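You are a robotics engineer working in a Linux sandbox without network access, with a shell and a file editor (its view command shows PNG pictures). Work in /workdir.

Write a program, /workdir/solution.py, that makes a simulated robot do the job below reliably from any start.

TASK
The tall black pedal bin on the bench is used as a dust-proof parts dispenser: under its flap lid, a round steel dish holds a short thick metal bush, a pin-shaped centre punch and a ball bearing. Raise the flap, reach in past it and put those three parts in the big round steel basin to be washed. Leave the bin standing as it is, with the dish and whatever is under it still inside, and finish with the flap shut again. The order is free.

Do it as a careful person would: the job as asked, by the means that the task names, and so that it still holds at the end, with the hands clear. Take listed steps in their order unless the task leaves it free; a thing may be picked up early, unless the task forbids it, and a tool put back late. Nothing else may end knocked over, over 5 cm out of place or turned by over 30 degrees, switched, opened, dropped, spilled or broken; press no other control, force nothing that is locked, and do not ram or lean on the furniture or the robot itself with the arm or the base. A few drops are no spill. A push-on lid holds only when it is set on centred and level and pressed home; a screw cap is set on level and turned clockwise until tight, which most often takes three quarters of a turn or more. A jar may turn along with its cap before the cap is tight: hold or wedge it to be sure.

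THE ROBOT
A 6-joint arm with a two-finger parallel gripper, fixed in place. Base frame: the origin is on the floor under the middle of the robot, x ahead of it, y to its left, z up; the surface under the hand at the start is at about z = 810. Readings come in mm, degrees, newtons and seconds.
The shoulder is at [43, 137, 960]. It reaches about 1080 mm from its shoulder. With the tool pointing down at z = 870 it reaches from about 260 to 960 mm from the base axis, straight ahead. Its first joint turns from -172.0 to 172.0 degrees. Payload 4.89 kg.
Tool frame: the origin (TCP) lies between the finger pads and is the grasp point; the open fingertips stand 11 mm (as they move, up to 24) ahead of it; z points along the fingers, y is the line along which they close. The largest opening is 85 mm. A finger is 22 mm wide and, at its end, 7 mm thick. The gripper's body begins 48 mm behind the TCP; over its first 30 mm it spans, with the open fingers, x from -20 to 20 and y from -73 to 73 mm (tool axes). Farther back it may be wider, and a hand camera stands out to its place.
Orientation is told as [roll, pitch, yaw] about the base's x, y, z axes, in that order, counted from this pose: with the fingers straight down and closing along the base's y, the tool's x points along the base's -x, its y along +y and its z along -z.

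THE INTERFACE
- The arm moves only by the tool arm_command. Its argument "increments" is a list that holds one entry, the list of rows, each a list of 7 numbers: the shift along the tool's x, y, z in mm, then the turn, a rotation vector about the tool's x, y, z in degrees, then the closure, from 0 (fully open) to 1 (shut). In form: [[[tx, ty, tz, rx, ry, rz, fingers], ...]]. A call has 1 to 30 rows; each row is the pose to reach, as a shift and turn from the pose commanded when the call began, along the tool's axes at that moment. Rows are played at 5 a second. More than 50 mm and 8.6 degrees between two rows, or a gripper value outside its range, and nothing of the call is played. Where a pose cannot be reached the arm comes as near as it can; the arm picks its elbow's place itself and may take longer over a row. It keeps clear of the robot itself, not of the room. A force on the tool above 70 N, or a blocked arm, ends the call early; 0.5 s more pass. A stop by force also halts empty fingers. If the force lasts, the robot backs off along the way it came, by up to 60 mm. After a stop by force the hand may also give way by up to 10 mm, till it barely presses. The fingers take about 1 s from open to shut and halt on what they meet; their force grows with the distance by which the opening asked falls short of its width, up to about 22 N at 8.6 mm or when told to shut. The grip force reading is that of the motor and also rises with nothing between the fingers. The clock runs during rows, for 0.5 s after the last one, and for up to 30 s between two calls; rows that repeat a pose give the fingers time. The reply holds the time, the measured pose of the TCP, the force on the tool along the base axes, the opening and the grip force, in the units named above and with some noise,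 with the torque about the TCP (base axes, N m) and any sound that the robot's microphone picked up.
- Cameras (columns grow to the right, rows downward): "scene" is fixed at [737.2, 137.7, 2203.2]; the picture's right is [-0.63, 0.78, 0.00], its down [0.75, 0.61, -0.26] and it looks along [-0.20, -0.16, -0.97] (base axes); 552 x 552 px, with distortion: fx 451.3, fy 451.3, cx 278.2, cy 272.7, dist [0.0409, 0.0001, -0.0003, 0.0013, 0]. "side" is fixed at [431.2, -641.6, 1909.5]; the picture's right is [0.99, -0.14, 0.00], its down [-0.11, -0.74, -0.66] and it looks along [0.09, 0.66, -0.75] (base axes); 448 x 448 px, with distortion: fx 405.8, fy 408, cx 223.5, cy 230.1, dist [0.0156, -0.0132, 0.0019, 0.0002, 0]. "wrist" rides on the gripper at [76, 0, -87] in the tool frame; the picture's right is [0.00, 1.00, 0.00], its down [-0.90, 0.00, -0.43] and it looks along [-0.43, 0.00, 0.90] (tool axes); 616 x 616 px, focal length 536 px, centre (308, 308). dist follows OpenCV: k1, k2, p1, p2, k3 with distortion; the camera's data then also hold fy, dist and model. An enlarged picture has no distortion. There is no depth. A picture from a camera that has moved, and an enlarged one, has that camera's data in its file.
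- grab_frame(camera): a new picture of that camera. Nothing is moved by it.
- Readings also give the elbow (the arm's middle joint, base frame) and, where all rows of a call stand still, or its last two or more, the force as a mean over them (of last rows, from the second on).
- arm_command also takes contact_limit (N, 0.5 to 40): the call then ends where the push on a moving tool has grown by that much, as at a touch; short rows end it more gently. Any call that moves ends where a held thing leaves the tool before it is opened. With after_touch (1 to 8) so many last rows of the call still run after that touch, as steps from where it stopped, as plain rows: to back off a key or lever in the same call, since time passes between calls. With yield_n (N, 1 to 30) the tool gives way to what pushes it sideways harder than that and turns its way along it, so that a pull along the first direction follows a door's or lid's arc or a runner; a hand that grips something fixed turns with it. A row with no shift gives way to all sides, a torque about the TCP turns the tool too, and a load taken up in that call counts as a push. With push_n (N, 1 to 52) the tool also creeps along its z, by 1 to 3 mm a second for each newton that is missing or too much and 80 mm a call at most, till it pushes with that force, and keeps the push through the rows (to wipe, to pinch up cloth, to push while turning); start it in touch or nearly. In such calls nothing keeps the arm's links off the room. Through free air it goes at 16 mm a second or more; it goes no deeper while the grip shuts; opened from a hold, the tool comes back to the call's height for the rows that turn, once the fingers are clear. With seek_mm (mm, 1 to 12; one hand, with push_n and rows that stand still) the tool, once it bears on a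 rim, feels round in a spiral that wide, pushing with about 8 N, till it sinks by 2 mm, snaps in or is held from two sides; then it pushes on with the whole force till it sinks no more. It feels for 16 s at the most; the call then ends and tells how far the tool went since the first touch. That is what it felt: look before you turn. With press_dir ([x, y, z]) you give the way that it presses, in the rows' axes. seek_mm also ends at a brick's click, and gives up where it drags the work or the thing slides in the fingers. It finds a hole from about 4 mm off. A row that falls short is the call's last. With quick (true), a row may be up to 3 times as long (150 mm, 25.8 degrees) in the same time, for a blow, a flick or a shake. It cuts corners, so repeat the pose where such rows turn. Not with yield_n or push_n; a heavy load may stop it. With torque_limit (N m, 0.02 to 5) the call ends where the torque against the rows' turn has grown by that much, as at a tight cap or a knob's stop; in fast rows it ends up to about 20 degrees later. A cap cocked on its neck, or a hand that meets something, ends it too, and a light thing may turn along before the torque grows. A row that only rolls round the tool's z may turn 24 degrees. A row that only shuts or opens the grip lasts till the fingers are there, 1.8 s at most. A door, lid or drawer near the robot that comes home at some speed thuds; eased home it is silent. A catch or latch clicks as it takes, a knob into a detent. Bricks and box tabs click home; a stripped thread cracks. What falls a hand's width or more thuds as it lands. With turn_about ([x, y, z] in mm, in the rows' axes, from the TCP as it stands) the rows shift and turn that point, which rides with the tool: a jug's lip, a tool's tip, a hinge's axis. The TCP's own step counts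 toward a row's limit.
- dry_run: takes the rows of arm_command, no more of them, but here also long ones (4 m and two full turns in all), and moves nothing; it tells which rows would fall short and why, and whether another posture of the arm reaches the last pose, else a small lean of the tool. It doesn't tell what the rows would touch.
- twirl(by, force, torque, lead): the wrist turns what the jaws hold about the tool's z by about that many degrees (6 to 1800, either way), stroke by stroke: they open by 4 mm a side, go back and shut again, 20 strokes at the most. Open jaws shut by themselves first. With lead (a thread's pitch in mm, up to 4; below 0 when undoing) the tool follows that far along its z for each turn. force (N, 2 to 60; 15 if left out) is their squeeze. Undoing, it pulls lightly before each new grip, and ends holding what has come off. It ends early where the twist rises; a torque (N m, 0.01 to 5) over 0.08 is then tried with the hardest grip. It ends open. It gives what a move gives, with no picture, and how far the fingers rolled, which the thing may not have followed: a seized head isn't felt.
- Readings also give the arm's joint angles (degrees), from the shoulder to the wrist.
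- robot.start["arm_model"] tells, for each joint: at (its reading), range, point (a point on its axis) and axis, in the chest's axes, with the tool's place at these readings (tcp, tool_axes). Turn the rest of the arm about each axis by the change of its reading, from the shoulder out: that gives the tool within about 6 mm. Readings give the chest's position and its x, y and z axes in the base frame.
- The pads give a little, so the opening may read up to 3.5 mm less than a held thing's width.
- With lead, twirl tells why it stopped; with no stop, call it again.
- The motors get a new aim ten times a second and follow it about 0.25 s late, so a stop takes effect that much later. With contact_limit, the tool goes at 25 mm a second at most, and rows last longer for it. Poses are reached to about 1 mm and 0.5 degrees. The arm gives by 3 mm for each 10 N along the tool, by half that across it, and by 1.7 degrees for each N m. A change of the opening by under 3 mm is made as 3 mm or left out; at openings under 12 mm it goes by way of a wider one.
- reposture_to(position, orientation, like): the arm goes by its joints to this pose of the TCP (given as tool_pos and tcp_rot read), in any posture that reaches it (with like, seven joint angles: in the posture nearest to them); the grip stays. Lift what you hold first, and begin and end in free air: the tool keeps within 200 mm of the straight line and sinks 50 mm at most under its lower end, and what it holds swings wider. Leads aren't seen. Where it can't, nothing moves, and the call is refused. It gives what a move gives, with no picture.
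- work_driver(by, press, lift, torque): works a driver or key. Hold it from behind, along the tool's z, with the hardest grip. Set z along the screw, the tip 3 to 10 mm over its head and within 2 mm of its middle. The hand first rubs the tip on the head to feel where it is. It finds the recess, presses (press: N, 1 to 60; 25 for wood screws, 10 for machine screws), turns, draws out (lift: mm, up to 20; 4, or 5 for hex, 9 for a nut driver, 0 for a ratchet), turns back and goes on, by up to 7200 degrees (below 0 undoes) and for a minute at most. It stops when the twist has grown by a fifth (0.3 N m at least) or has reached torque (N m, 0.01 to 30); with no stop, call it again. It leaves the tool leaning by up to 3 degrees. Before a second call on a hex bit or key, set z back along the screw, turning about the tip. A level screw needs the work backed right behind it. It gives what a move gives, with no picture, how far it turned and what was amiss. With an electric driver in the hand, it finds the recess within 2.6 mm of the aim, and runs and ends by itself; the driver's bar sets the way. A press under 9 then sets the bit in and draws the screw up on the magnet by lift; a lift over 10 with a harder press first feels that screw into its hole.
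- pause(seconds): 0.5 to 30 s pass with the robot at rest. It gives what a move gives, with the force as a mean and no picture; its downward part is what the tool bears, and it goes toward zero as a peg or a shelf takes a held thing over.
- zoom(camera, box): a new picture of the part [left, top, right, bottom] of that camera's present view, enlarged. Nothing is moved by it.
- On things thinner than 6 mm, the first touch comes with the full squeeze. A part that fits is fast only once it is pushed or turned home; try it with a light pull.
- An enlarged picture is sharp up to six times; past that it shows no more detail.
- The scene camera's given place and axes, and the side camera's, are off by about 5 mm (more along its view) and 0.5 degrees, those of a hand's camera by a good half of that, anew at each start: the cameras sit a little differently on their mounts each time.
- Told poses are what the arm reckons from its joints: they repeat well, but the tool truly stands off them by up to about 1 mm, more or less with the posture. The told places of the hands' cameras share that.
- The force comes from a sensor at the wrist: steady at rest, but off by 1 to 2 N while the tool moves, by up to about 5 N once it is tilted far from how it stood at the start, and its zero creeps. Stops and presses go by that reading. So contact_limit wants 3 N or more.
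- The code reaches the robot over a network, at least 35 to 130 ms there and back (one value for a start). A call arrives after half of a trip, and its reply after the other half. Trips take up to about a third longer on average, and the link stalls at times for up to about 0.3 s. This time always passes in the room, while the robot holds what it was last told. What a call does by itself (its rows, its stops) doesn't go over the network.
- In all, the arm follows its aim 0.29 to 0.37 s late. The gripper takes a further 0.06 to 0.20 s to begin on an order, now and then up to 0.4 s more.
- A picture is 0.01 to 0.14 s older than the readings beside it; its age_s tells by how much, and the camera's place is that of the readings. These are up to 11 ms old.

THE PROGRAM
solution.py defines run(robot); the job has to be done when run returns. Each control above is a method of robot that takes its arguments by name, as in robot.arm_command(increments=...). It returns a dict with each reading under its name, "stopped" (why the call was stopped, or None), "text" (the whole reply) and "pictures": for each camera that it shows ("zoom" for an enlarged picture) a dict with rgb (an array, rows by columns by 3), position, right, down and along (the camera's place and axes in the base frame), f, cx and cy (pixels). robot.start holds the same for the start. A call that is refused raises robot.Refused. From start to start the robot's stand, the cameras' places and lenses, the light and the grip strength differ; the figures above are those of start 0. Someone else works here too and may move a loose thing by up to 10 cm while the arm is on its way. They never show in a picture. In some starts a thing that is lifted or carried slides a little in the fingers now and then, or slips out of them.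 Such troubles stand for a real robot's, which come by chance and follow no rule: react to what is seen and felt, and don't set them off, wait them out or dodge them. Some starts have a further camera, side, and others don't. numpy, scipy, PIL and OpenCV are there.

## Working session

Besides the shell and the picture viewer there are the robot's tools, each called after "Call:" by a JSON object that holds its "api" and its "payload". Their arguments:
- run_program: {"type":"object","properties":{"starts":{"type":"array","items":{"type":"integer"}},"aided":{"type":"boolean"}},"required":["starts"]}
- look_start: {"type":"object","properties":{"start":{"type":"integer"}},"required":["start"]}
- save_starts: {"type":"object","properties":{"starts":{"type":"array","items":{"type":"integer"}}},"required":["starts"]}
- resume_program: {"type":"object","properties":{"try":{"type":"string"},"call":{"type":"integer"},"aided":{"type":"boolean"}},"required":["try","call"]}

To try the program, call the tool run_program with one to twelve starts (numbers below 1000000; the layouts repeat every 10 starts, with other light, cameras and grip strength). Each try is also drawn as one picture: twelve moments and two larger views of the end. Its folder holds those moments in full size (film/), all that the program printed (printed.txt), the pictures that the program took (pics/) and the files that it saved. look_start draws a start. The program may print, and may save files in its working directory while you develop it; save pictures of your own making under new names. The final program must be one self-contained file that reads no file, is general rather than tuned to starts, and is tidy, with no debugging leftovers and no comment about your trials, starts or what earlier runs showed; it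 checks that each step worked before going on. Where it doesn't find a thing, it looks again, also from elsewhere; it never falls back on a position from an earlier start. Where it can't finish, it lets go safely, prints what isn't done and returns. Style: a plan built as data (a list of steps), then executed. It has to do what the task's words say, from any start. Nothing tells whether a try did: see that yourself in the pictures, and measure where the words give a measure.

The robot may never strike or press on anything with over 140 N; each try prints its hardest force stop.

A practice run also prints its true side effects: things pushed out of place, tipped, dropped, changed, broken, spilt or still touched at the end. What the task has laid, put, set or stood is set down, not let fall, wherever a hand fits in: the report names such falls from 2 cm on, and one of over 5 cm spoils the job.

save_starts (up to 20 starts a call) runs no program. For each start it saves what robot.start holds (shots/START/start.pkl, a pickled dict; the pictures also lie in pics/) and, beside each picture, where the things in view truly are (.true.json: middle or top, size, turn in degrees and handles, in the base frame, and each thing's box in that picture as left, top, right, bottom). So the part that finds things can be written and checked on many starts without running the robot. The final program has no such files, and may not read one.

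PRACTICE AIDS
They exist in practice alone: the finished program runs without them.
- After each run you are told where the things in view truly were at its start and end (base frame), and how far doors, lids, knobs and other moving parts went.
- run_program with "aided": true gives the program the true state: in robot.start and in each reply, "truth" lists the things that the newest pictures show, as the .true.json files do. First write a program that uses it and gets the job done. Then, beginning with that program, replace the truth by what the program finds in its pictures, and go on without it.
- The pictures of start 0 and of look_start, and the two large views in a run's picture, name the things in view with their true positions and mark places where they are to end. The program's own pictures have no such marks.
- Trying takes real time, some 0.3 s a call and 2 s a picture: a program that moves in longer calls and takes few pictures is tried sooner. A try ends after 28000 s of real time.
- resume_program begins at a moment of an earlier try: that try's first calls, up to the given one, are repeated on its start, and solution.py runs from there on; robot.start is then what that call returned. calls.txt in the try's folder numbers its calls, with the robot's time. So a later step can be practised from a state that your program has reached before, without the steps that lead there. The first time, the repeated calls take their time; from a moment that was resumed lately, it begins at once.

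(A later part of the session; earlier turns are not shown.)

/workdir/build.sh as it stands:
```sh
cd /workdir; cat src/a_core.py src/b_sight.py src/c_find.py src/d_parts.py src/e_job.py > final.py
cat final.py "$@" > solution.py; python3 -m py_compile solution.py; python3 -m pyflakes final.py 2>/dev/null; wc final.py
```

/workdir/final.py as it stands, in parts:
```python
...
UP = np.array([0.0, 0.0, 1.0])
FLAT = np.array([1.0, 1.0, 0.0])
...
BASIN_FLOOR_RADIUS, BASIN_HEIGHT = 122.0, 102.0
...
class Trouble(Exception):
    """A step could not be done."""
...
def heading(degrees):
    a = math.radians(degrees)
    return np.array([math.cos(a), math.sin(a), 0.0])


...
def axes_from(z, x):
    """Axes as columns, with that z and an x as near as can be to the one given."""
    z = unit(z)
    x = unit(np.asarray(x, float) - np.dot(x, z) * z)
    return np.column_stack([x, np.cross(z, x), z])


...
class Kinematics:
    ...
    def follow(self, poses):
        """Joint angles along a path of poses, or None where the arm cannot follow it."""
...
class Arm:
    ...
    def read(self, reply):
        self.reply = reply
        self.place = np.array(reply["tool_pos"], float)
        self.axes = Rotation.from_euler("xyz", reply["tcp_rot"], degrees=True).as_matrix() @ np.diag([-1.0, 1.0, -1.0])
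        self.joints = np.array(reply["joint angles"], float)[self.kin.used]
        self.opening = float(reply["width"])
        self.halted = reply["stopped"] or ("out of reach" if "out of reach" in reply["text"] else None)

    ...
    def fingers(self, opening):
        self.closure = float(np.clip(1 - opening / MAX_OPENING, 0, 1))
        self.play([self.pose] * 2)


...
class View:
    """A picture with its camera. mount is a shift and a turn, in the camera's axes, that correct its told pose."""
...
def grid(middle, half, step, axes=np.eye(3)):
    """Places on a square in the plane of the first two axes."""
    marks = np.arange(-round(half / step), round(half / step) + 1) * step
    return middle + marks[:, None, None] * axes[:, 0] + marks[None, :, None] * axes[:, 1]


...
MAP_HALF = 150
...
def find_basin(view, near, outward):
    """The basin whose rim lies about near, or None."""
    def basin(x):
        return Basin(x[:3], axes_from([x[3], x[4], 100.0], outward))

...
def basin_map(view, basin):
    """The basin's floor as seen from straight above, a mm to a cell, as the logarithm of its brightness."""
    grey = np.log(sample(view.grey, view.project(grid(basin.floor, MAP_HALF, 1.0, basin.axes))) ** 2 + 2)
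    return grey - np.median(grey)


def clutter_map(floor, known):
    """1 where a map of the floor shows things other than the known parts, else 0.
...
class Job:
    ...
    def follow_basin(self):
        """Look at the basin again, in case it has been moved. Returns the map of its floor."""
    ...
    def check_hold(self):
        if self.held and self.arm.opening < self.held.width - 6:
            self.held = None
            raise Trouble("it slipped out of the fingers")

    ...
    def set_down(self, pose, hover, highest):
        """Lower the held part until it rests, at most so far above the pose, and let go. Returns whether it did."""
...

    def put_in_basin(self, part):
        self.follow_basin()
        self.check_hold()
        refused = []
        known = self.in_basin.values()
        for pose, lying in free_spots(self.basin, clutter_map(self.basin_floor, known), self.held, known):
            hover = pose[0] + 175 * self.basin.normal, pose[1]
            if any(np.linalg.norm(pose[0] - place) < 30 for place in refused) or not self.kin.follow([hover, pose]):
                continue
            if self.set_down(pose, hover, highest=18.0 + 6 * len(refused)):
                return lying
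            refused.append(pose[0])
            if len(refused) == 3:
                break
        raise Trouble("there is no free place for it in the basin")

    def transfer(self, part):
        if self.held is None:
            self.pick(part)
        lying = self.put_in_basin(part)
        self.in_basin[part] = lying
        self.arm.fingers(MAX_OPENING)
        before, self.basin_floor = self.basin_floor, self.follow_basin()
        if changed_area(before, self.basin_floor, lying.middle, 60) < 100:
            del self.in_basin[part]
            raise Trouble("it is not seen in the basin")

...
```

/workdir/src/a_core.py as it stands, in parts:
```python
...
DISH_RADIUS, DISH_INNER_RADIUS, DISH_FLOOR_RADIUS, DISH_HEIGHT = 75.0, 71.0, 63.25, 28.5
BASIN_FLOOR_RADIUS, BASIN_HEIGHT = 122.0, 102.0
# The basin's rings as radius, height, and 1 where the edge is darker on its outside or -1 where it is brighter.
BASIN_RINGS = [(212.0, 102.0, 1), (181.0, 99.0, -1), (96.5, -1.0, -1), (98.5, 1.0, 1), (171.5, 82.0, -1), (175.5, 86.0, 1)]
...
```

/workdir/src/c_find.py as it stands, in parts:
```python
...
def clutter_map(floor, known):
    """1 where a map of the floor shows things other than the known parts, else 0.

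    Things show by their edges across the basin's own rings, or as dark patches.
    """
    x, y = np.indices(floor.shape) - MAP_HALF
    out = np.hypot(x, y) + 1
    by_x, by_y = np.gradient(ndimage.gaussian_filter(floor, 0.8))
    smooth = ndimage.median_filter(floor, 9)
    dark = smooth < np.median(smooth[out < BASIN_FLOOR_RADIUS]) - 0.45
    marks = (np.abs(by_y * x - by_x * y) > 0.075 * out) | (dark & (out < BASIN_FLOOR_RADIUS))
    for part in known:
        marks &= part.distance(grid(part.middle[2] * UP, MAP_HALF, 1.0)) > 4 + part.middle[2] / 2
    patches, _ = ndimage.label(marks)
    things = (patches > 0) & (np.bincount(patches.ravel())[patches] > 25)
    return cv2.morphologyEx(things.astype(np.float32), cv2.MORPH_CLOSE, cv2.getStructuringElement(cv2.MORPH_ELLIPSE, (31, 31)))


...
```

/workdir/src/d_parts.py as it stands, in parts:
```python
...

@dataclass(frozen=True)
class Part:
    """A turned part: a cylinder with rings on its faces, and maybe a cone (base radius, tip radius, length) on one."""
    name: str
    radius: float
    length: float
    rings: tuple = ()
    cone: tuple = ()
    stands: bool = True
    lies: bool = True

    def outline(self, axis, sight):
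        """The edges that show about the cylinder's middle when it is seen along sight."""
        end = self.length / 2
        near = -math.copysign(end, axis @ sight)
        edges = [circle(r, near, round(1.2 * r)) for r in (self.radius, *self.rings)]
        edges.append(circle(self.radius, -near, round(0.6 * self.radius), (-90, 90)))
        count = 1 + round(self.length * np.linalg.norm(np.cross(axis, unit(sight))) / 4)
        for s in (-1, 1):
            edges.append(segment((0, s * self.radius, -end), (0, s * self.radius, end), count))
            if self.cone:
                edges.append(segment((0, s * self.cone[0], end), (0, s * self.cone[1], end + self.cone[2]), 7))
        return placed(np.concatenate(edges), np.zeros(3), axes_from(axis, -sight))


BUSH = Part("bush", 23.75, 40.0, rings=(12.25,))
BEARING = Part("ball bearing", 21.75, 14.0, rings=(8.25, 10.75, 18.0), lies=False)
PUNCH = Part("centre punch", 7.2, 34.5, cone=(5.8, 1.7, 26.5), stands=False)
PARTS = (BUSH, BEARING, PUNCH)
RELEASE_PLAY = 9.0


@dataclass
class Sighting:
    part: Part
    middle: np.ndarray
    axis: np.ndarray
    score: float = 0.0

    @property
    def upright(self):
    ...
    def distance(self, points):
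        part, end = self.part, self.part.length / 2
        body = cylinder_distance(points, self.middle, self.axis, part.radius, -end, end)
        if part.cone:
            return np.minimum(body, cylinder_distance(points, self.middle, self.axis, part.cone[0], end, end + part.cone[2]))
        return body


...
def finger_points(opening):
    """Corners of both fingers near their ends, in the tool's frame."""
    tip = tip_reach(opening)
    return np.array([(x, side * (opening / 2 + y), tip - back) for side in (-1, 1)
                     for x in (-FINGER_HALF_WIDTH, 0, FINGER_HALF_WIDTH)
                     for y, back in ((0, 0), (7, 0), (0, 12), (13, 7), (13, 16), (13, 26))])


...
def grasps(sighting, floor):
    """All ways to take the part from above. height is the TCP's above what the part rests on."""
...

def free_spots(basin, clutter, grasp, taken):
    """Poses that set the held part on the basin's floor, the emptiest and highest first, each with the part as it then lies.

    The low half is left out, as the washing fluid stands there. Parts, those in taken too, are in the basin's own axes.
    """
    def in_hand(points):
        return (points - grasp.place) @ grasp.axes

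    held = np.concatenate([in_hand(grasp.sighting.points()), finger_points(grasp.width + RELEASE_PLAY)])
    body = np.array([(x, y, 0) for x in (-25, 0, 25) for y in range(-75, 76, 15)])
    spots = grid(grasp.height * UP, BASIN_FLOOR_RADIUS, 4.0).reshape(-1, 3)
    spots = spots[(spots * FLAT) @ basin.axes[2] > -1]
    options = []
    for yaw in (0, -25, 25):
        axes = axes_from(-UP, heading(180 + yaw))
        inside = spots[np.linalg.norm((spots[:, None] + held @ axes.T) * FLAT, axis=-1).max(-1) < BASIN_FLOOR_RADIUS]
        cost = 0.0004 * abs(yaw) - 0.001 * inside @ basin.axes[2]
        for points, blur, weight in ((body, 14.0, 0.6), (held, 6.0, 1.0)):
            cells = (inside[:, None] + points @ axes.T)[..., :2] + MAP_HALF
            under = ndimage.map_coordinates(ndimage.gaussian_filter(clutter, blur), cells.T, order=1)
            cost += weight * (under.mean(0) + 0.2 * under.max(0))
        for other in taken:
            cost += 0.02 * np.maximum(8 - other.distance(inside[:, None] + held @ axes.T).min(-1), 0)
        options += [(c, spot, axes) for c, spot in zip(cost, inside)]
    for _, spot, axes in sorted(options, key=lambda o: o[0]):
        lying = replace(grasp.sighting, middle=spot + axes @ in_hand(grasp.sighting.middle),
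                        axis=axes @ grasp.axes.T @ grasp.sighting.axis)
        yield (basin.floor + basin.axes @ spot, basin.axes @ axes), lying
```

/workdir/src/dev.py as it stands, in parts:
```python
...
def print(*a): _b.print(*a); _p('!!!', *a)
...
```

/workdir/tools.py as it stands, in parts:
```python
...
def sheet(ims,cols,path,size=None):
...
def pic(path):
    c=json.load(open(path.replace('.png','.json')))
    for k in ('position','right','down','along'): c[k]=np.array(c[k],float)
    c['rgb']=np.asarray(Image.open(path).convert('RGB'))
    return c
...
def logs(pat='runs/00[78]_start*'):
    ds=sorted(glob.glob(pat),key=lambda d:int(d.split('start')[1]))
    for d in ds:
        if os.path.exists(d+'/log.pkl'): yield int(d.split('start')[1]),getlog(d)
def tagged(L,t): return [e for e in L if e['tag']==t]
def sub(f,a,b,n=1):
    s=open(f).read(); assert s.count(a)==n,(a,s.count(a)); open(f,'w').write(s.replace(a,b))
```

View /tmp/a.png

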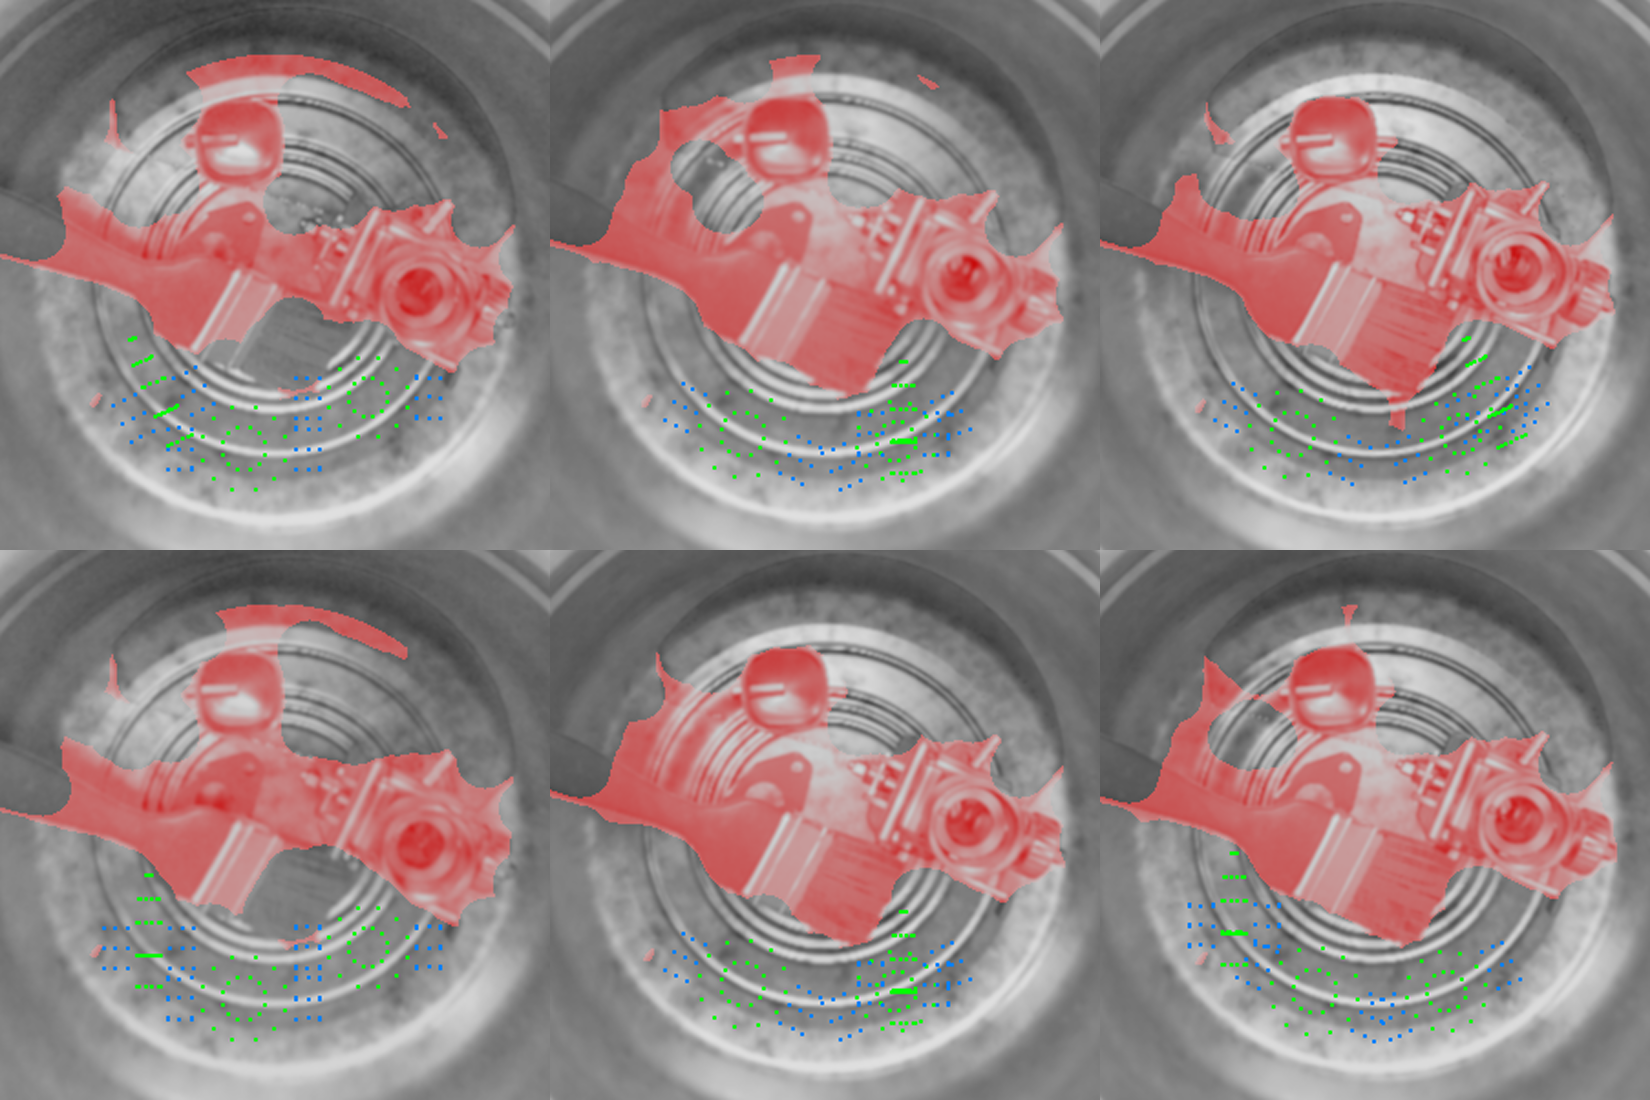

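```bash
cd /workdir && python - <<'E'
from tools import sub
s=open('src/d_parts.py').read()
s=s[:s.index('def free_spots')]+'''@dataclass
class Spot:
    """A way to set a part down, in the basin's own axes: the hand's pose, the part, and points on it and on the fingers."""
    cost: float
    place: np.ndarray
    axes: np.ndarray
    lying: Sighting
    points: np.ndarray


def free_spots(basin, clutter, grasp):
    """The emptiest spots all round the basin's floor, but for its low half, where the washing fluid stands."""
    def in_hand(points):
        return (points - grasp.place) @ grasp.axes

    held = np.concatenate([in_hand(grasp.sighting.points()), finger_points(grasp.width + RELEASE_PLAY)])
    body = np.array([(x, y, 0) for x in (-25, 0, 25) for y in range(-75, 76, 15)])
    places = grid(grasp.height * UP, BASIN_FLOOR_RADIUS, 4.0).reshape(-1, 3)
    places = places[(places * FLAT) @ basin.axes[2] > -1]
    spots = []
    for yaw in (0, -25, 25):
        axes = axes_from(-UP, heading(180 + yaw))
        inside = places[np.linalg.norm((places[:, None] + held @ axes.T) * FLAT, axis=-1).max(-1) < BASIN_FLOOR_RADIUS]
        cost = 0.0004 * abs(yaw) - 0.001 * inside @ basin.axes[2]
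        for points, blur, weight in ((body, 14.0, 0.6), (held, 6.0, 1.0)):
            cells = (inside[:, None] + points @ axes.T)[..., :2] + MAP_HALF
            under = ndimage.map_coordinates(ndimage.gaussian_filter(clutter, blur), cells.T, order=1)
            cost += weight * (under.mean(0) + 0.2 * under.max(0))
        sectors = np.degrees(np.arctan2(inside[:, 1], inside[:, 0])) // 6
        for sector in np.unique(sectors):
            best = np.argmin(np.where(sectors == sector, cost, np.inf))
            lying = replace(grasp.sighting, middle=inside[best] + axes @ in_hand(grasp.sighting.middle),
                            axis=axes @ grasp.axes.T @ grasp.sighting.axis)
            spots.append(Spot(cost[best], inside[best], axes, lying, inside[best] + held @ axes.T))
    return sorted(spots, key=lambda spot: spot.cost)[:45]


def outlook(queue, taken):
    """For each spot of the first part in the queue, the least cost of setting it and the later ones down among those taken."""
    costs, points = np.array([spot.cost for spot in queue[0]]), np.array([spot.points for spot in queue[0]])
    for other in taken:
        costs += 0.003 * np.maximum(12 - other.distance(points).min(-1), 0) ** 2
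    if queue[1:]:
        costs += [outlook(queue[1:], [*taken, spot.lying]).min() for spot in queue[0]]
    return costs
'''
open('src/d_parts.py','w').write(s)
s=open('src/e_job.py').read()
a=s.index('    def put_in_basin'); b=s.index('    def transfer')
s=s[:a]+'''    def put_in_basin(self):
        """Set the held part down so that there is room left for the others. Returns how it lies, in the basin's axes."""
        self.follow_basin()
        self.check_hold()
        clutter = clutter_map(self.basin_floor, self.in_basin.values())
        later = [next(grasps(sighting, self.dish)) for sighting in self.in_dish.values()]
        queue = [free_spots(self.basin, clutter, grasp) for grasp in (self.held, *later)]
        refused = []
        for index in np.argsort(outlook(queue, self.in_basin.values())):
            spot = queue[0][index]
            pose = self.basin.floor + self.basin.axes @ spot.place, self.basin.axes @ spot.axes
            hover = pose[0] + 175 * self.basin.normal, pose[1]
            if any(np.linalg.norm(spot.place - place) < 30 for place in refused) or not self.kin.follow([hover, pose]):
                continue
            if self.set_down(pose, hover, highest=18.0 + 6 * len(refused)):
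                return spot.lying
            refused.append(spot.place)
            if len(refused) == 3:
                break
        raise Trouble("there is no free place for it in the basin")

'''+s[b:]
s=s.replace("self.put_in_basin(part)","self.put_in_basin()")
open('src/e_job.py','w').write(s)
E
sh build.sh src/dev.py
cat > t21.py <<'E'
from tools import *
from final import *
np.set_printoptions(precision=1,suppress=True,linewidth=200)
ims=[]
import sys,time
def views():
    for d in sorted(glob.glob('runs/01[12]_start*')):
        yield d,View(pic(sorted(glob.glob(d+'/pics/0[01][0-9]_wrist.png'))[1]))
    for s,L in logs():
        if s!=8 and s<12: yield s,View(tagged(L,'basin1')[0]['pic'])
for d,v in views():
    near=v.place+v.axes[:,2]*(v.place[2]-950)/-v.axes[2,2]
    b=find_basin(v,near,near*FLAT); m=basin_map(v,b); cl=clutter_map(m,[])
    im=np.dstack([np.clip(128+m*70,0,255)]*3); im[...,0]=np.maximum(im[...,0],cl*200)
    taken=[];o=[]; fl=np.zeros(3); t=time.time()
    queue=[free_spots(b,cl,next(grasps(sg,fl))) for sg in (Sighting(BUSH,UP*20,UP),Sighting(BEARING,UP*7,UP),Sighting(PUNCH,UP*7,heading(0)))]
    while queue:
        c=outlook(queue,taken); sp=queue.pop(0)[np.argmin(c)]; o.append([t_.distance(sp.points).min().round().item() for t_ in taken]); taken.append(sp.lying); o.append(sp.place[:2])
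        for x,y,_ in sp.points+150: im[int(x)-1:int(x)+1,int(y)-1:int(y)+1]=(0,128,255)
        for x,y,_ in sp.lying.points()+150: im[int(x)-1:int(x)+1,int(y)-1:int(y)+1]=(0,255,0)
    ims.append(im.astype(np.uint8)); print(d,o,round(time.time()-t,1))
sheet(ims[:16],4,'/tmp/a.png',450)
E
python t21.py
```

```text
 1297  7228 60305 final.py
runs/011_start0 [[], array([ 60., -68.]), [12.0], array([100.,  -8.]), [76.0, 19.0], array([80., 56.])] 1.1
runs/011_start1 [[], array([ 64., -64.]), [11.0], array([100.,   0.]), [72.0, 11.0], array([80., 56.])] 1.1
runs/011_start2 [[], array([88., 44.]), [51.0], array([ 60., -68.]), [20.0, 10.0], array([ 96., -24.])] 1.2
runs/012_start20 [[], array([ 64., -64.]), [11.0], array([100.,   0.]), [72.0, 11.0], array([80., 56.])] 1.1
runs/012_start21 [[], array([ 64., -64.]), [14.0], array([100.,   4.]), [78.0, 18.0], array([76., 64.])] 1.1
runs/012_start22 [[], array([ 80., -56.]), [9.0], array([96., 16.]), [74.0, 11.0], array([72., 68.])] 1.1
0 [[], array([ 64., -64.]), [9.0], array([100.,  -4.]), [68.0, 11.0], array([80., 52.])] 1.1
1 [[], array([ 64., -64.]), [11.0], array([100.,   0.]), [72.0, 11.0], array([80., 56.])] 1.1
2 [[], array([ 80., -56.]), [9.0], array([96., 16.]), [74.0, 11.0], array([72., 68.])] 1.1
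3 [[], array([76., 44.]), [44.0], array([ 68., -64.]), [9.0, 10.0], array([ 96., -12.])] 1.1
4 [[], array([ 64., -64.]), [11.0], array([100.,   0.]), [72.0, 11.0], array([80., 56.])] 1.2
5 [[], array([ 80., -56.]), [9.0], array([96., 16.]), [74.0, 11.0], array([72., 68.])] 1.1
6 [[], array([ 64., -64.]), [11.0], array([100.,   0.]), [72.0, 11.0], array([80., 56.])] 1.2
7 [[], array([ 80., -56.]), [9.0], array([96., 16.]), [74.0, 11.0], array([72., 68.])] 1.1
9 [[], array([ 64., -64.]), [11.0], array([100.,   0.]), [72.0, 11.0], array([80., 56.])] 1.1
10 [[], array([76., 44.]), [44.0], array([ 68., -64.]), [11.0, 13.0], array([ 96., -12.])] 1.1
11 [[], array([ 64., -64.]), [11.0], array([100.,   0.]), [72.0, 11.0], array([80., 56.])] 1.1
```

View /tmp/a.png

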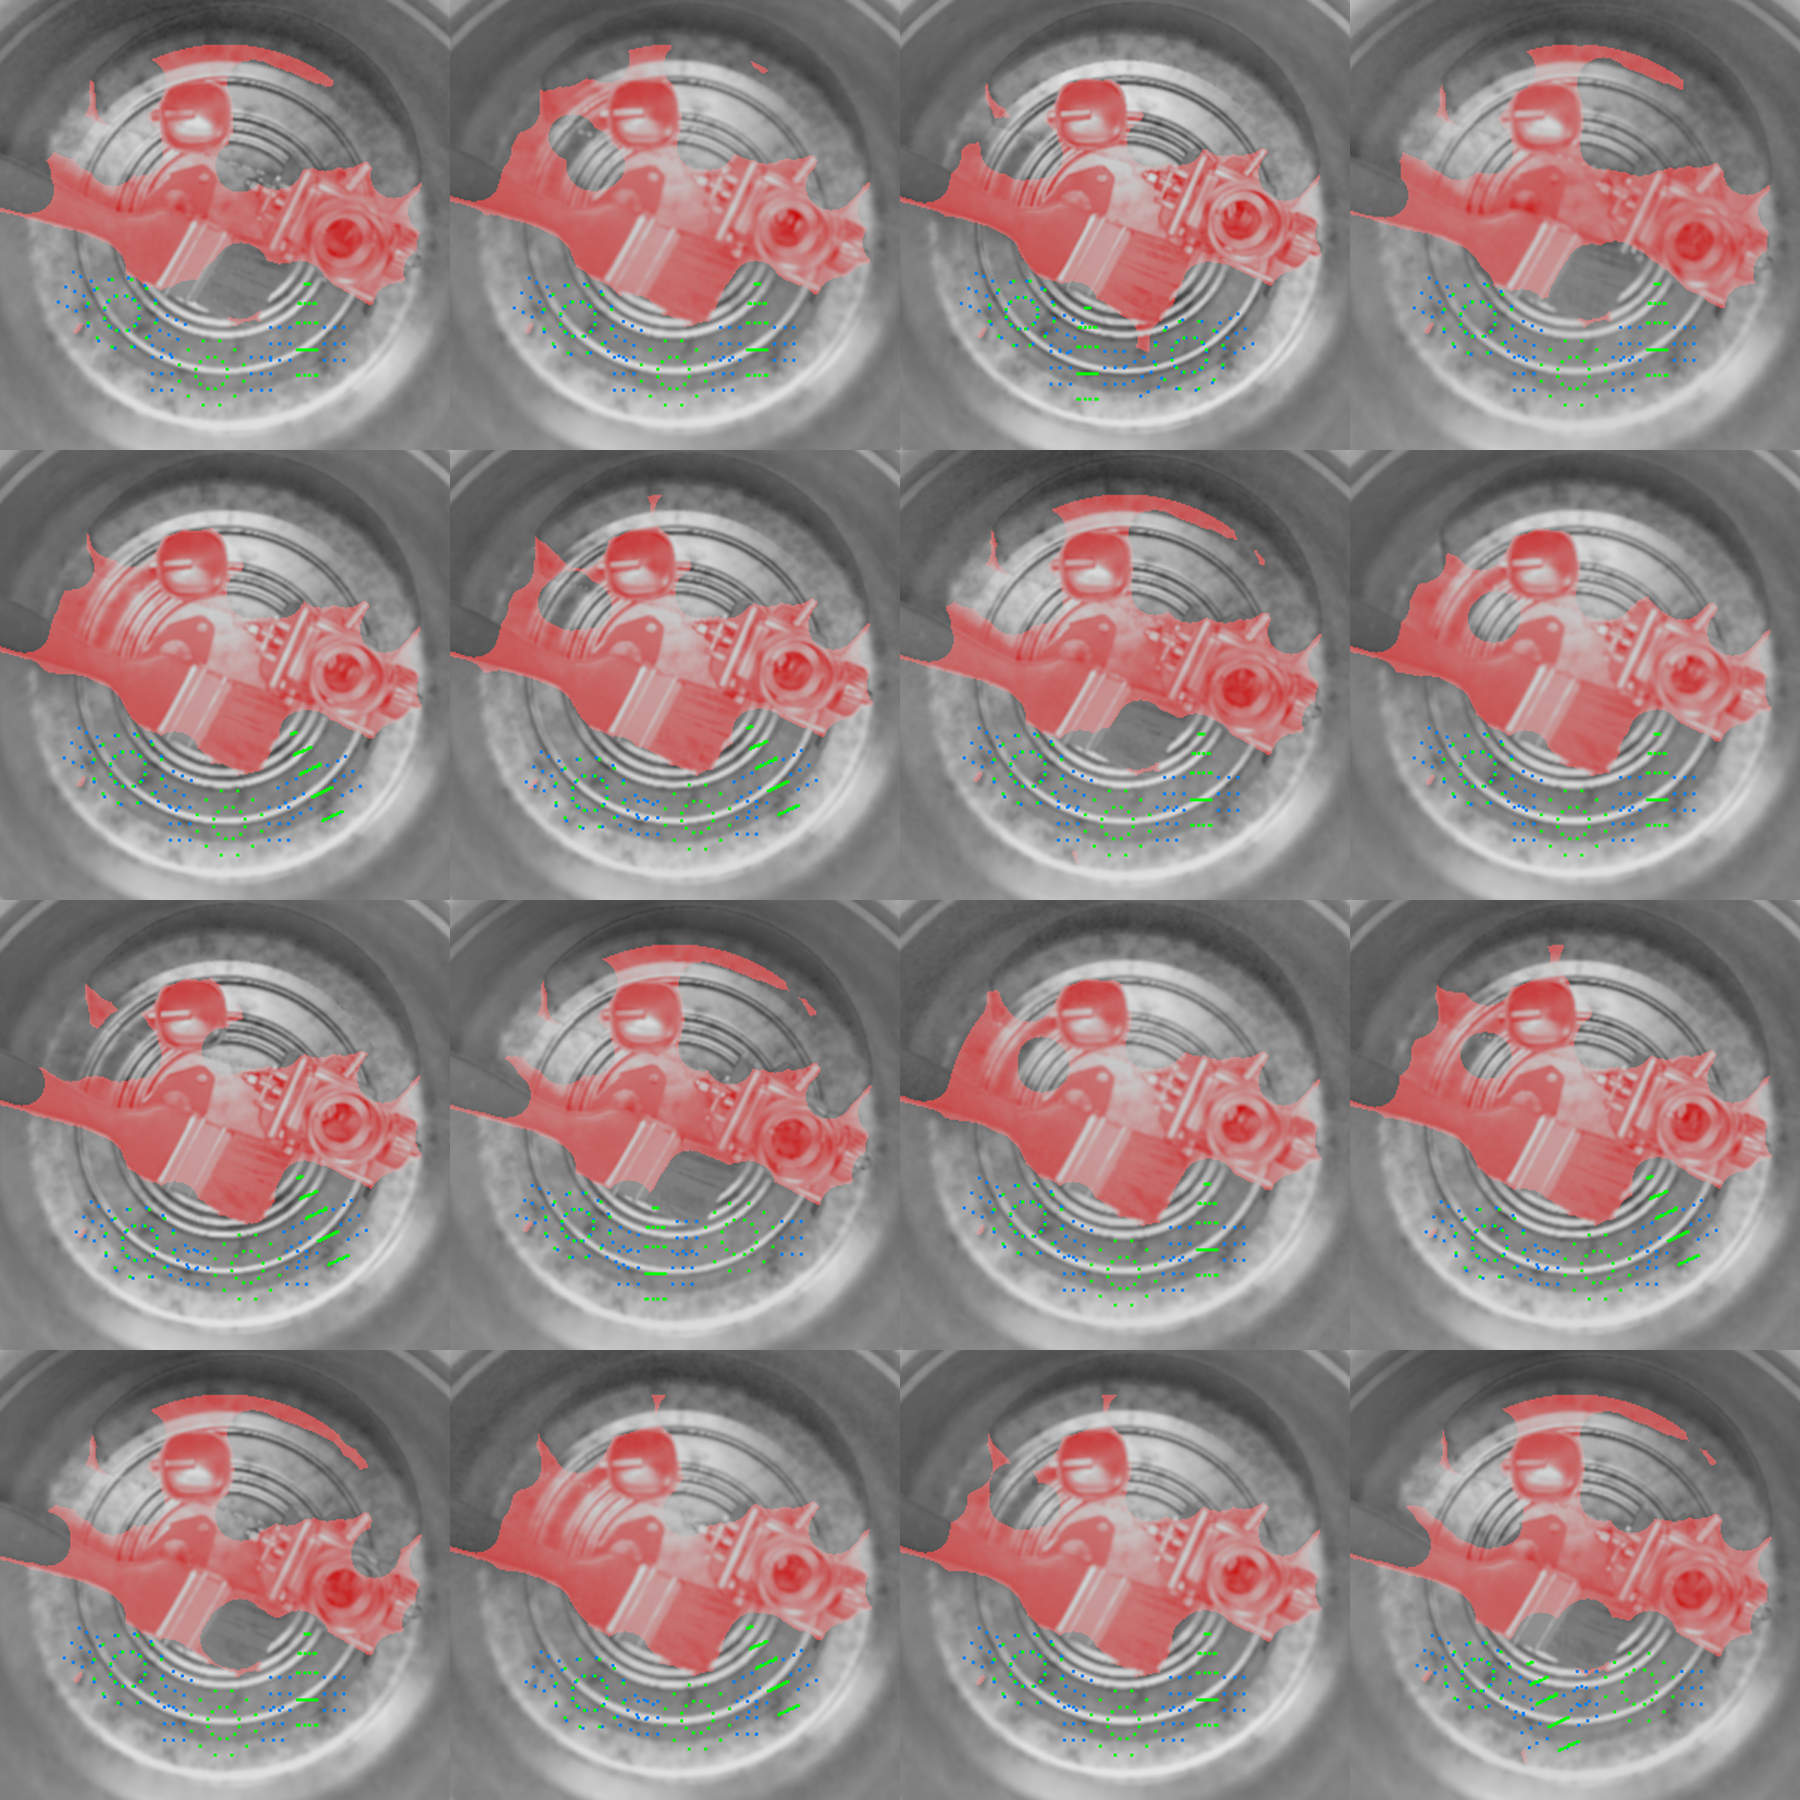

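```bash
cd /workdir && python - <<'E'
from tools import sub
sub('src/c_find.py','''    Things show by their edges across the basin's own rings, or as dark patches.
''','''    Things show by their edges across the basin's own rings, as dark patches, or by hiding the floor's ribs.
''')
sub('src/c_find.py','''    marks = (np.abs(by_y * x - by_x * y) > 0.075 * out) | (dark & (out < BASIN_FLOOR_RADIUS))
''','''    ribs = ndimage.gaussian_filter(np.abs(by_x * x + by_y * y) / out, 3)
    ribbed = (out > BASIN_RIBS[0]) & (out < BASIN_RIBS[1])
    marks = ((np.abs(by_y * x - by_x * y) > 0.075 * out) | (dark & (out < BASIN_FLOOR_RADIUS))
             | (ribbed & (ribs < 0.3 * np.quantile(ribs[ribbed], 0.8))))
''')
sub('src/a_core.py','''BASIN_FLOOR_RADIUS, BASIN_HEIGHT = 122.0, 102.0
''','''BASIN_FLOOR_RADIUS, BASIN_HEIGHT, BASIN_RIBS = 122.0, 102.0, (44.0, 68.0)
''')
E
sh build.sh src/dev.py; python t21.py
```

```text
 1300  7266 60565 final.py
runs/011_start0 [[], array([96.,  8.]), [14.0], array([ 68., -64.]), [11.0, 80.0], array([76., 64.])] 1.1
runs/011_start1 [[], array([ 64., -64.]), [11.0], array([100.,   0.]), [72.0, 11.0], array([80., 56.])] 1.1
runs/011_start2 [[], array([88., 44.]), [51.0], array([ 60., -68.]), [20.0, 10.0], array([ 96., -24.])] 1.1
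runs/012_start20 [[], array([ 64., -64.]), [11.0], array([100.,   0.]), [72.0, 11.0], array([80., 56.])] 1.1
runs/012_start21 [[], array([ 64., -64.]), [11.0], array([100.,   0.]), [72.0, 11.0], array([80., 56.])] 1.1
runs/012_start22 [[], array([ 80., -56.]), [9.0], array([96., 16.]), [74.0, 11.0], array([72., 68.])] 1.2
0 [[], array([ 64., -64.]), [11.0], array([100.,   0.]), [72.0, 11.0], array([80., 56.])] 1.1
1 [[], array([ 64., -64.]), [11.0], array([100.,   0.]), [72.0, 11.0], array([80., 56.])] 1.2
2 [[], array([ 80., -56.]), [9.0], array([96., 16.]), [74.0, 11.0], array([72., 68.])] 1.2
3 [[], array([ 60., -68.]), [12.0], array([100.,  -8.]), [72.0, 15.0], array([80., 52.])] 1.1
4 [[], array([ 64., -64.]), [11.0], array([100.,   0.]), [72.0, 11.0], array([80., 56.])] 1.2
5 [[], array([ 80., -56.]), [9.0], array([96., 16.]), [74.0, 11.0], array([72., 68.])] 1.2
6 [[], array([ 64., -64.]), [11.0], array([100.,   0.]), [72.0, 11.0], array([80., 56.])] 1.2
7 [[], array([ 80., -56.]), [9.0], array([96., 16.]), [74.0, 11.0], array([72., 68.])] 1.1
9 [[], array([ 64., -64.]), [11.0], array([100.,   0.]), [72.0, 11.0], array([80., 56.])] 1.2
10 [[], array([ 64., -64.]), [11.0], array([100.,   0.]), [72.0, 11.0], array([80., 56.])] 1.2
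11 [[], array([ 64., -64.]), [11.0], array([100.,   0.]), [72.0, 11.0], array([80., 56.])] 1.1
```

View /tmp/a.png

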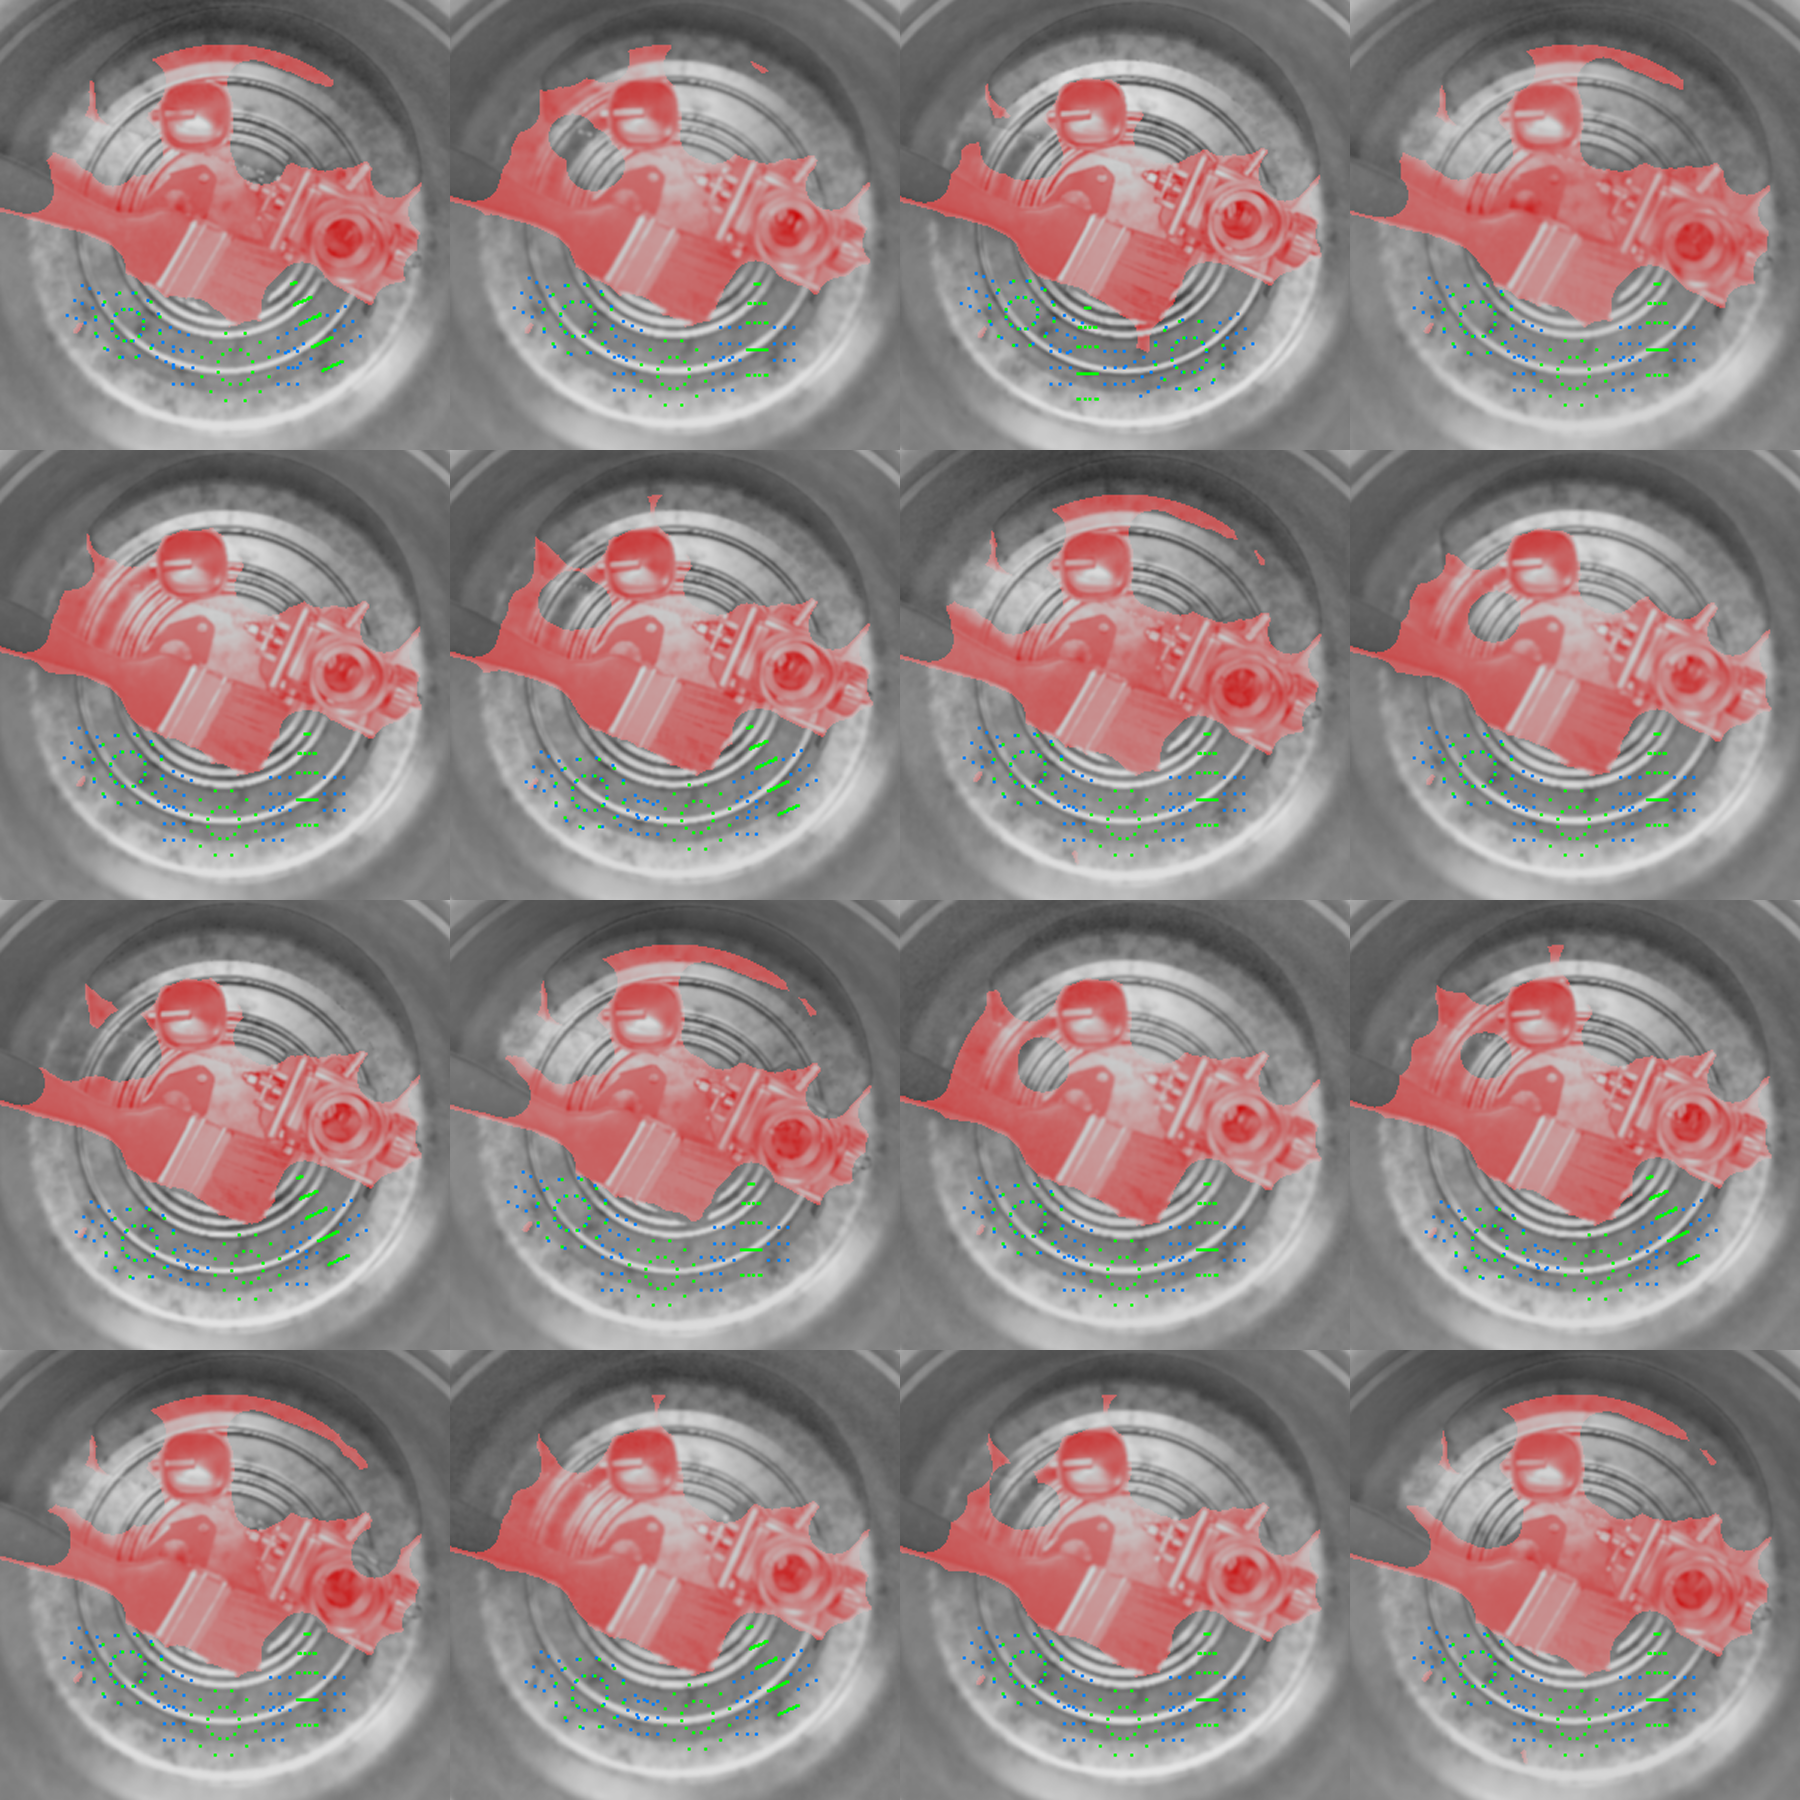

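Call:
{"api": "run_program", "payload": {"starts": [23,24,25,26,27,28]}}

```text
start 23: the program ran to its end; ended at 299 s after 155 calls; force stops 0; side effects: none; picture: runs/013_start23/film.png
truly, at the start (base frame, mm): pedal bin lid middle [480.0, -309.0, 1173.0], turned to -0.0 degrees (shut 0.0, open 94.0); steel basin middle [833.0, 262.0, 904.0], turned -90.0 degrees
truly, at the end (base frame, mm): pedal bin lid middle [480.0, -309.0, 1173.0], turned to -0.0 degrees (shut 0.0, open 94.0); swing arm bush middle [916.0, 220.0, 888.0], turned -17.0 degrees; steel basin middle [833.0, 262.0, 904.0], turned -90.0 degrees; centre punch middle [919.0, 272.0, 875.0], turned -136.0 degrees; ball bearing middle [902.0, 337.0, 873.0], turned 173.0 degrees
truly, parts that move: pedal bin lid turns from 0 (shut) to 94 (open) degrees: -0 at the start, -0 to 94 on the way, -0 at the end; choke lever turns from 0 (shut) to 60 (open) degrees: -0 at the start, -0 to -0 on the way, -0 at the end; pedal turns from 0 (shut) to 6 (open) degrees: -0 at the start, -0 to -0 on the way, -0 at the end; pliers arm turns from 0 (shut) to 30 (open) degrees: 0 at the start, 0 to 0 on the way, 0 at the end
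The three parts are in the basin and the flap is shut.

start 24: the program ran to its end; ended at 290 s after 145 calls; force stops 0; side effects: none; picture: runs/013_start24/film.png
truly, at the start (base frame, mm): pedal bin lid middle [523.0, 15.0, 1173.0], turned to -0.0 degrees (shut 0.0, open 94.0); steel basin middle [369.0, 668.0, 904.0], turned -45.0 degrees; pedal bin middle [523.0, 14.0, 982.0], turned -135.0 degrees; pedal middle [417.0, 120.0, 849.0], turned to -0.0 degrees (shut 0.0, open 6.0)
truly, at the end (base frame, mm): pedal bin lid middle [523.0, 15.0, 1173.0], turned to -0.0 degrees (shut 0.0, open 94.0); swing arm bush middle [458.0, 694.0, 888.0], turned 48.0 degrees; steel basin middle [368.0, 668.0, 904.0], turned -45.0 degrees; centre punch middle [361.0, 756.0, 870.0], turned -94.0 degrees; ball bearing middle [422.0, 759.0, 879.0], turned -172.0 degrees
truly, parts that move: pedal bin lid turns from 0 (shut) to 94 (open) degrees: -0 at the start, -0 to 94 on the way, -0 at the end; pedal turns from 0 (shut) to 6 (open) degrees: -0 at the start, -0 to -0 on the way, -0 at the end; choke lever turns from 0 (shut) to 60 (open) degrees: -0 at the start, -0 to -0 on the way, -0 at the end; pliers arm turns from 0 (shut) to 30 (open) degrees: 0 at the start, 0 to 0 on the way, 0 at the end
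The three parts are in the basin and the flap is shut.

start 25: the program ran to its end; ended at 148 s after 69 calls; force stops 0; side effects: none; picture: runs/013_start25/film.png
truly, at the start (base frame, mm): pedal bin lid middle [430.0, -359.0, 1173.0], turned to -0.0 degrees (shut 0.0, open 94.0); steel basin middle [783.0, 212.0, 904.0], turned -90.0 degrees; parts brush middle [786.0, 132.0, 914.0], turned -106.0 degrees; float bowl middle [725.0, 167.0, 856.0], turned -70.0 degrees; carburettor middle [747.0, 265.0, 892.0], turned 0.0 degrees; choke lever middle [779.0, 288.0, 918.0], turned to -0.0 degrees (shut 0.0, open 60.0)
truly, at the end (base frame, mm): pedal bin lid middle [430.0, -359.0, 1173.0], turned to -0.0 degrees (shut 0.0, open 94.0); steel basin middle [783.0, 212.0, 904.0], turned -90.0 degrees
truly, parts that move: pedal bin lid turns from 0 (shut) to 94 (open) degrees: -0 at the start, -0 to 76.8 on the way, -0 at the end; choke lever turns from 0 (shut) to 60 (open) degrees: -0 at the start, -0 to -0 on the way, -0 at the end; pedal turns from 0 (shut) to 6 (open) degrees: -0 at the start, -0 to -0 on the way, -0 at the end
raise the flap: the arm was stopped: out of reach
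raise the flap: the arm was stopped: out of reach
back out: the arm was stopped: out of reach
raise the flap: the arm was stopped: out of reach
Not done: raise the flap; put the bush in the basin; put the ball bearing in the basin; put the centre punch in the basin

start 26: the program ran to its end; ended at 298 s after 148 calls; force stops 0; side effects: none; picture: runs/013_start26/film.png
truly, at the start (base frame, mm): pedal bin lid middle [480.0, -309.0, 1173.0], turned to -0.0 degrees (shut 0.0, open 94.0); steel basin middle [833.0, 262.0, 904.0], turned -90.0 degrees
truly, at the end (base frame, mm): pedal bin lid middle [480.0, -309.0, 1173.0], turned to -0.0 degrees (shut 0.0, open 94.0); swing arm bush middle [912.0, 214.0, 888.0], turned -21.0 degrees; steel basin middle [833.0, 262.0, 904.0], turned -90.0 degrees; centre punch middle [892.0, 325.0, 871.0], turned -162.0 degrees; ball bearing middle [935.0, 280.0, 878.0], turned 146.0 degrees
truly, parts that move: pedal bin lid turns from 0 (shut) to 94 (open) degrees: -0 at the start, -0 to 94 on the way, -0 at the end; choke lever turns from 0 (shut) to 60 (open) degrees: -0 at the start, -0 to -0 on the way, -0 at the end; pedal turns from 0 (shut) to 6 (open) degrees: -0 at the start, -0 to -0 on the way, -0 at the end; pliers arm turns from 0 (shut) to 30 (open) degrees: 0 at the start, 0 to 0 on the way, 0 at the end
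The three parts are in the basin and the flap is shut.

start 27: the program ran to its end; ended at 300 s after 151 calls; force stops 0; side effects: none; picture: runs/013_start27/film.png
truly, at the start (base frame, mm): pedal bin lid middle [523.0, 15.0, 1173.0], turned to -0.0 degrees (shut 0.0, open 94.0); steel basin middle [369.0, 668.0, 904.0], turned -45.0 degrees; pedal bin middle [523.0, 14.0, 982.0], turned -135.0 degrees; pedal middle [417.0, 120.0, 849.0], turned to -0.0 degrees (shut 0.0, open 6.0)
truly, at the end (base frame, mm): pedal bin lid middle [523.0, 15.0, 1173.0], turned to -0.0 degrees (shut 0.0, open 94.0); swing arm bush middle [459.0, 711.0, 890.0], turned 41.0 degrees; steel basin middle [368.0, 668.0, 904.0], turned -45.0 degrees; centre punch middle [420.0, 740.0, 876.0], turned -94.0 degrees; ball bearing middle [357.0, 766.0, 871.0], turned -150.0 degrees
truly, parts that move: pedal bin lid turns from 0 (shut) to 94 (open) degrees: -0 at the start, -0 to 94 on the way, -0 at the end; pedal turns from 0 (shut) to 6 (open) degrees: -0 at the start, -0 to -0 on the way, -0 at the end; choke lever turns from 0 (shut) to 60 (open) degrees: -0 at the start, -0 to -0 on the way, -0 at the end; pliers arm turns from 0 (shut) to 30 (open) degrees: 0 at the start, 0 to 0 on the way, 0 at the end
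The three parts are in the basin and the flap is shut.

start 28: the program ran to its end; ended at 302 s after 155 calls; force stops 0; side effects: none; picture: runs/013_start28/film.png
truly, at the start (base frame, mm): pedal bin lid middle [430.0, -359.0, 1173.0], turned to -0.0 degrees (shut 0.0, open 94.0); steel basin middle [783.0, 212.0, 904.0], turned -90.0 degrees; parts brush middle [786.0, 132.0, 914.0], turned -106.0 degrees; float bowl middle [725.0, 167.0, 856.0], turned -70.0 degrees; carburettor middle [747.0, 265.0, 892.0], turned 0.0 degrees; choke lever middle [779.0, 288.0, 918.0], turned to -0.0 degrees (shut 0.0, open 60.0)
truly, at the end (base frame, mm): pedal bin lid middle [430.0, -359.0, 1173.0], turned to -0.0 degrees (shut 0.0, open 94.0); swing arm bush middle [864.0, 165.0, 888.0], turned -24.0 degrees; steel basin middle [783.0, 212.0, 904.0], turned -90.0 degrees; centre punch middle [841.0, 279.0, 871.0], turned -140.0 degrees; ball bearing middle [884.0, 241.0, 878.0], turned 142.0 degrees
truly, parts that move: pedal bin lid turns from 0 (shut) to 94 (open) degrees: -0 at the start, -0 to 94 on the way, -0 at the end; choke lever turns from 0 (shut) to 60 (open) degrees: -0 at the start, -0 to -0 on the way, -0 at the end; pedal turns from 0 (shut) to 6 (open) degrees: -0 at the start, -0 to -0 on the way, -0 at the end; pliers arm turns from 0 (shut) to 30 (open) degrees: 0 at the start, 0 to 0 on the way, 0 at the end
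The three parts are in the basin and the flap is shut.
```

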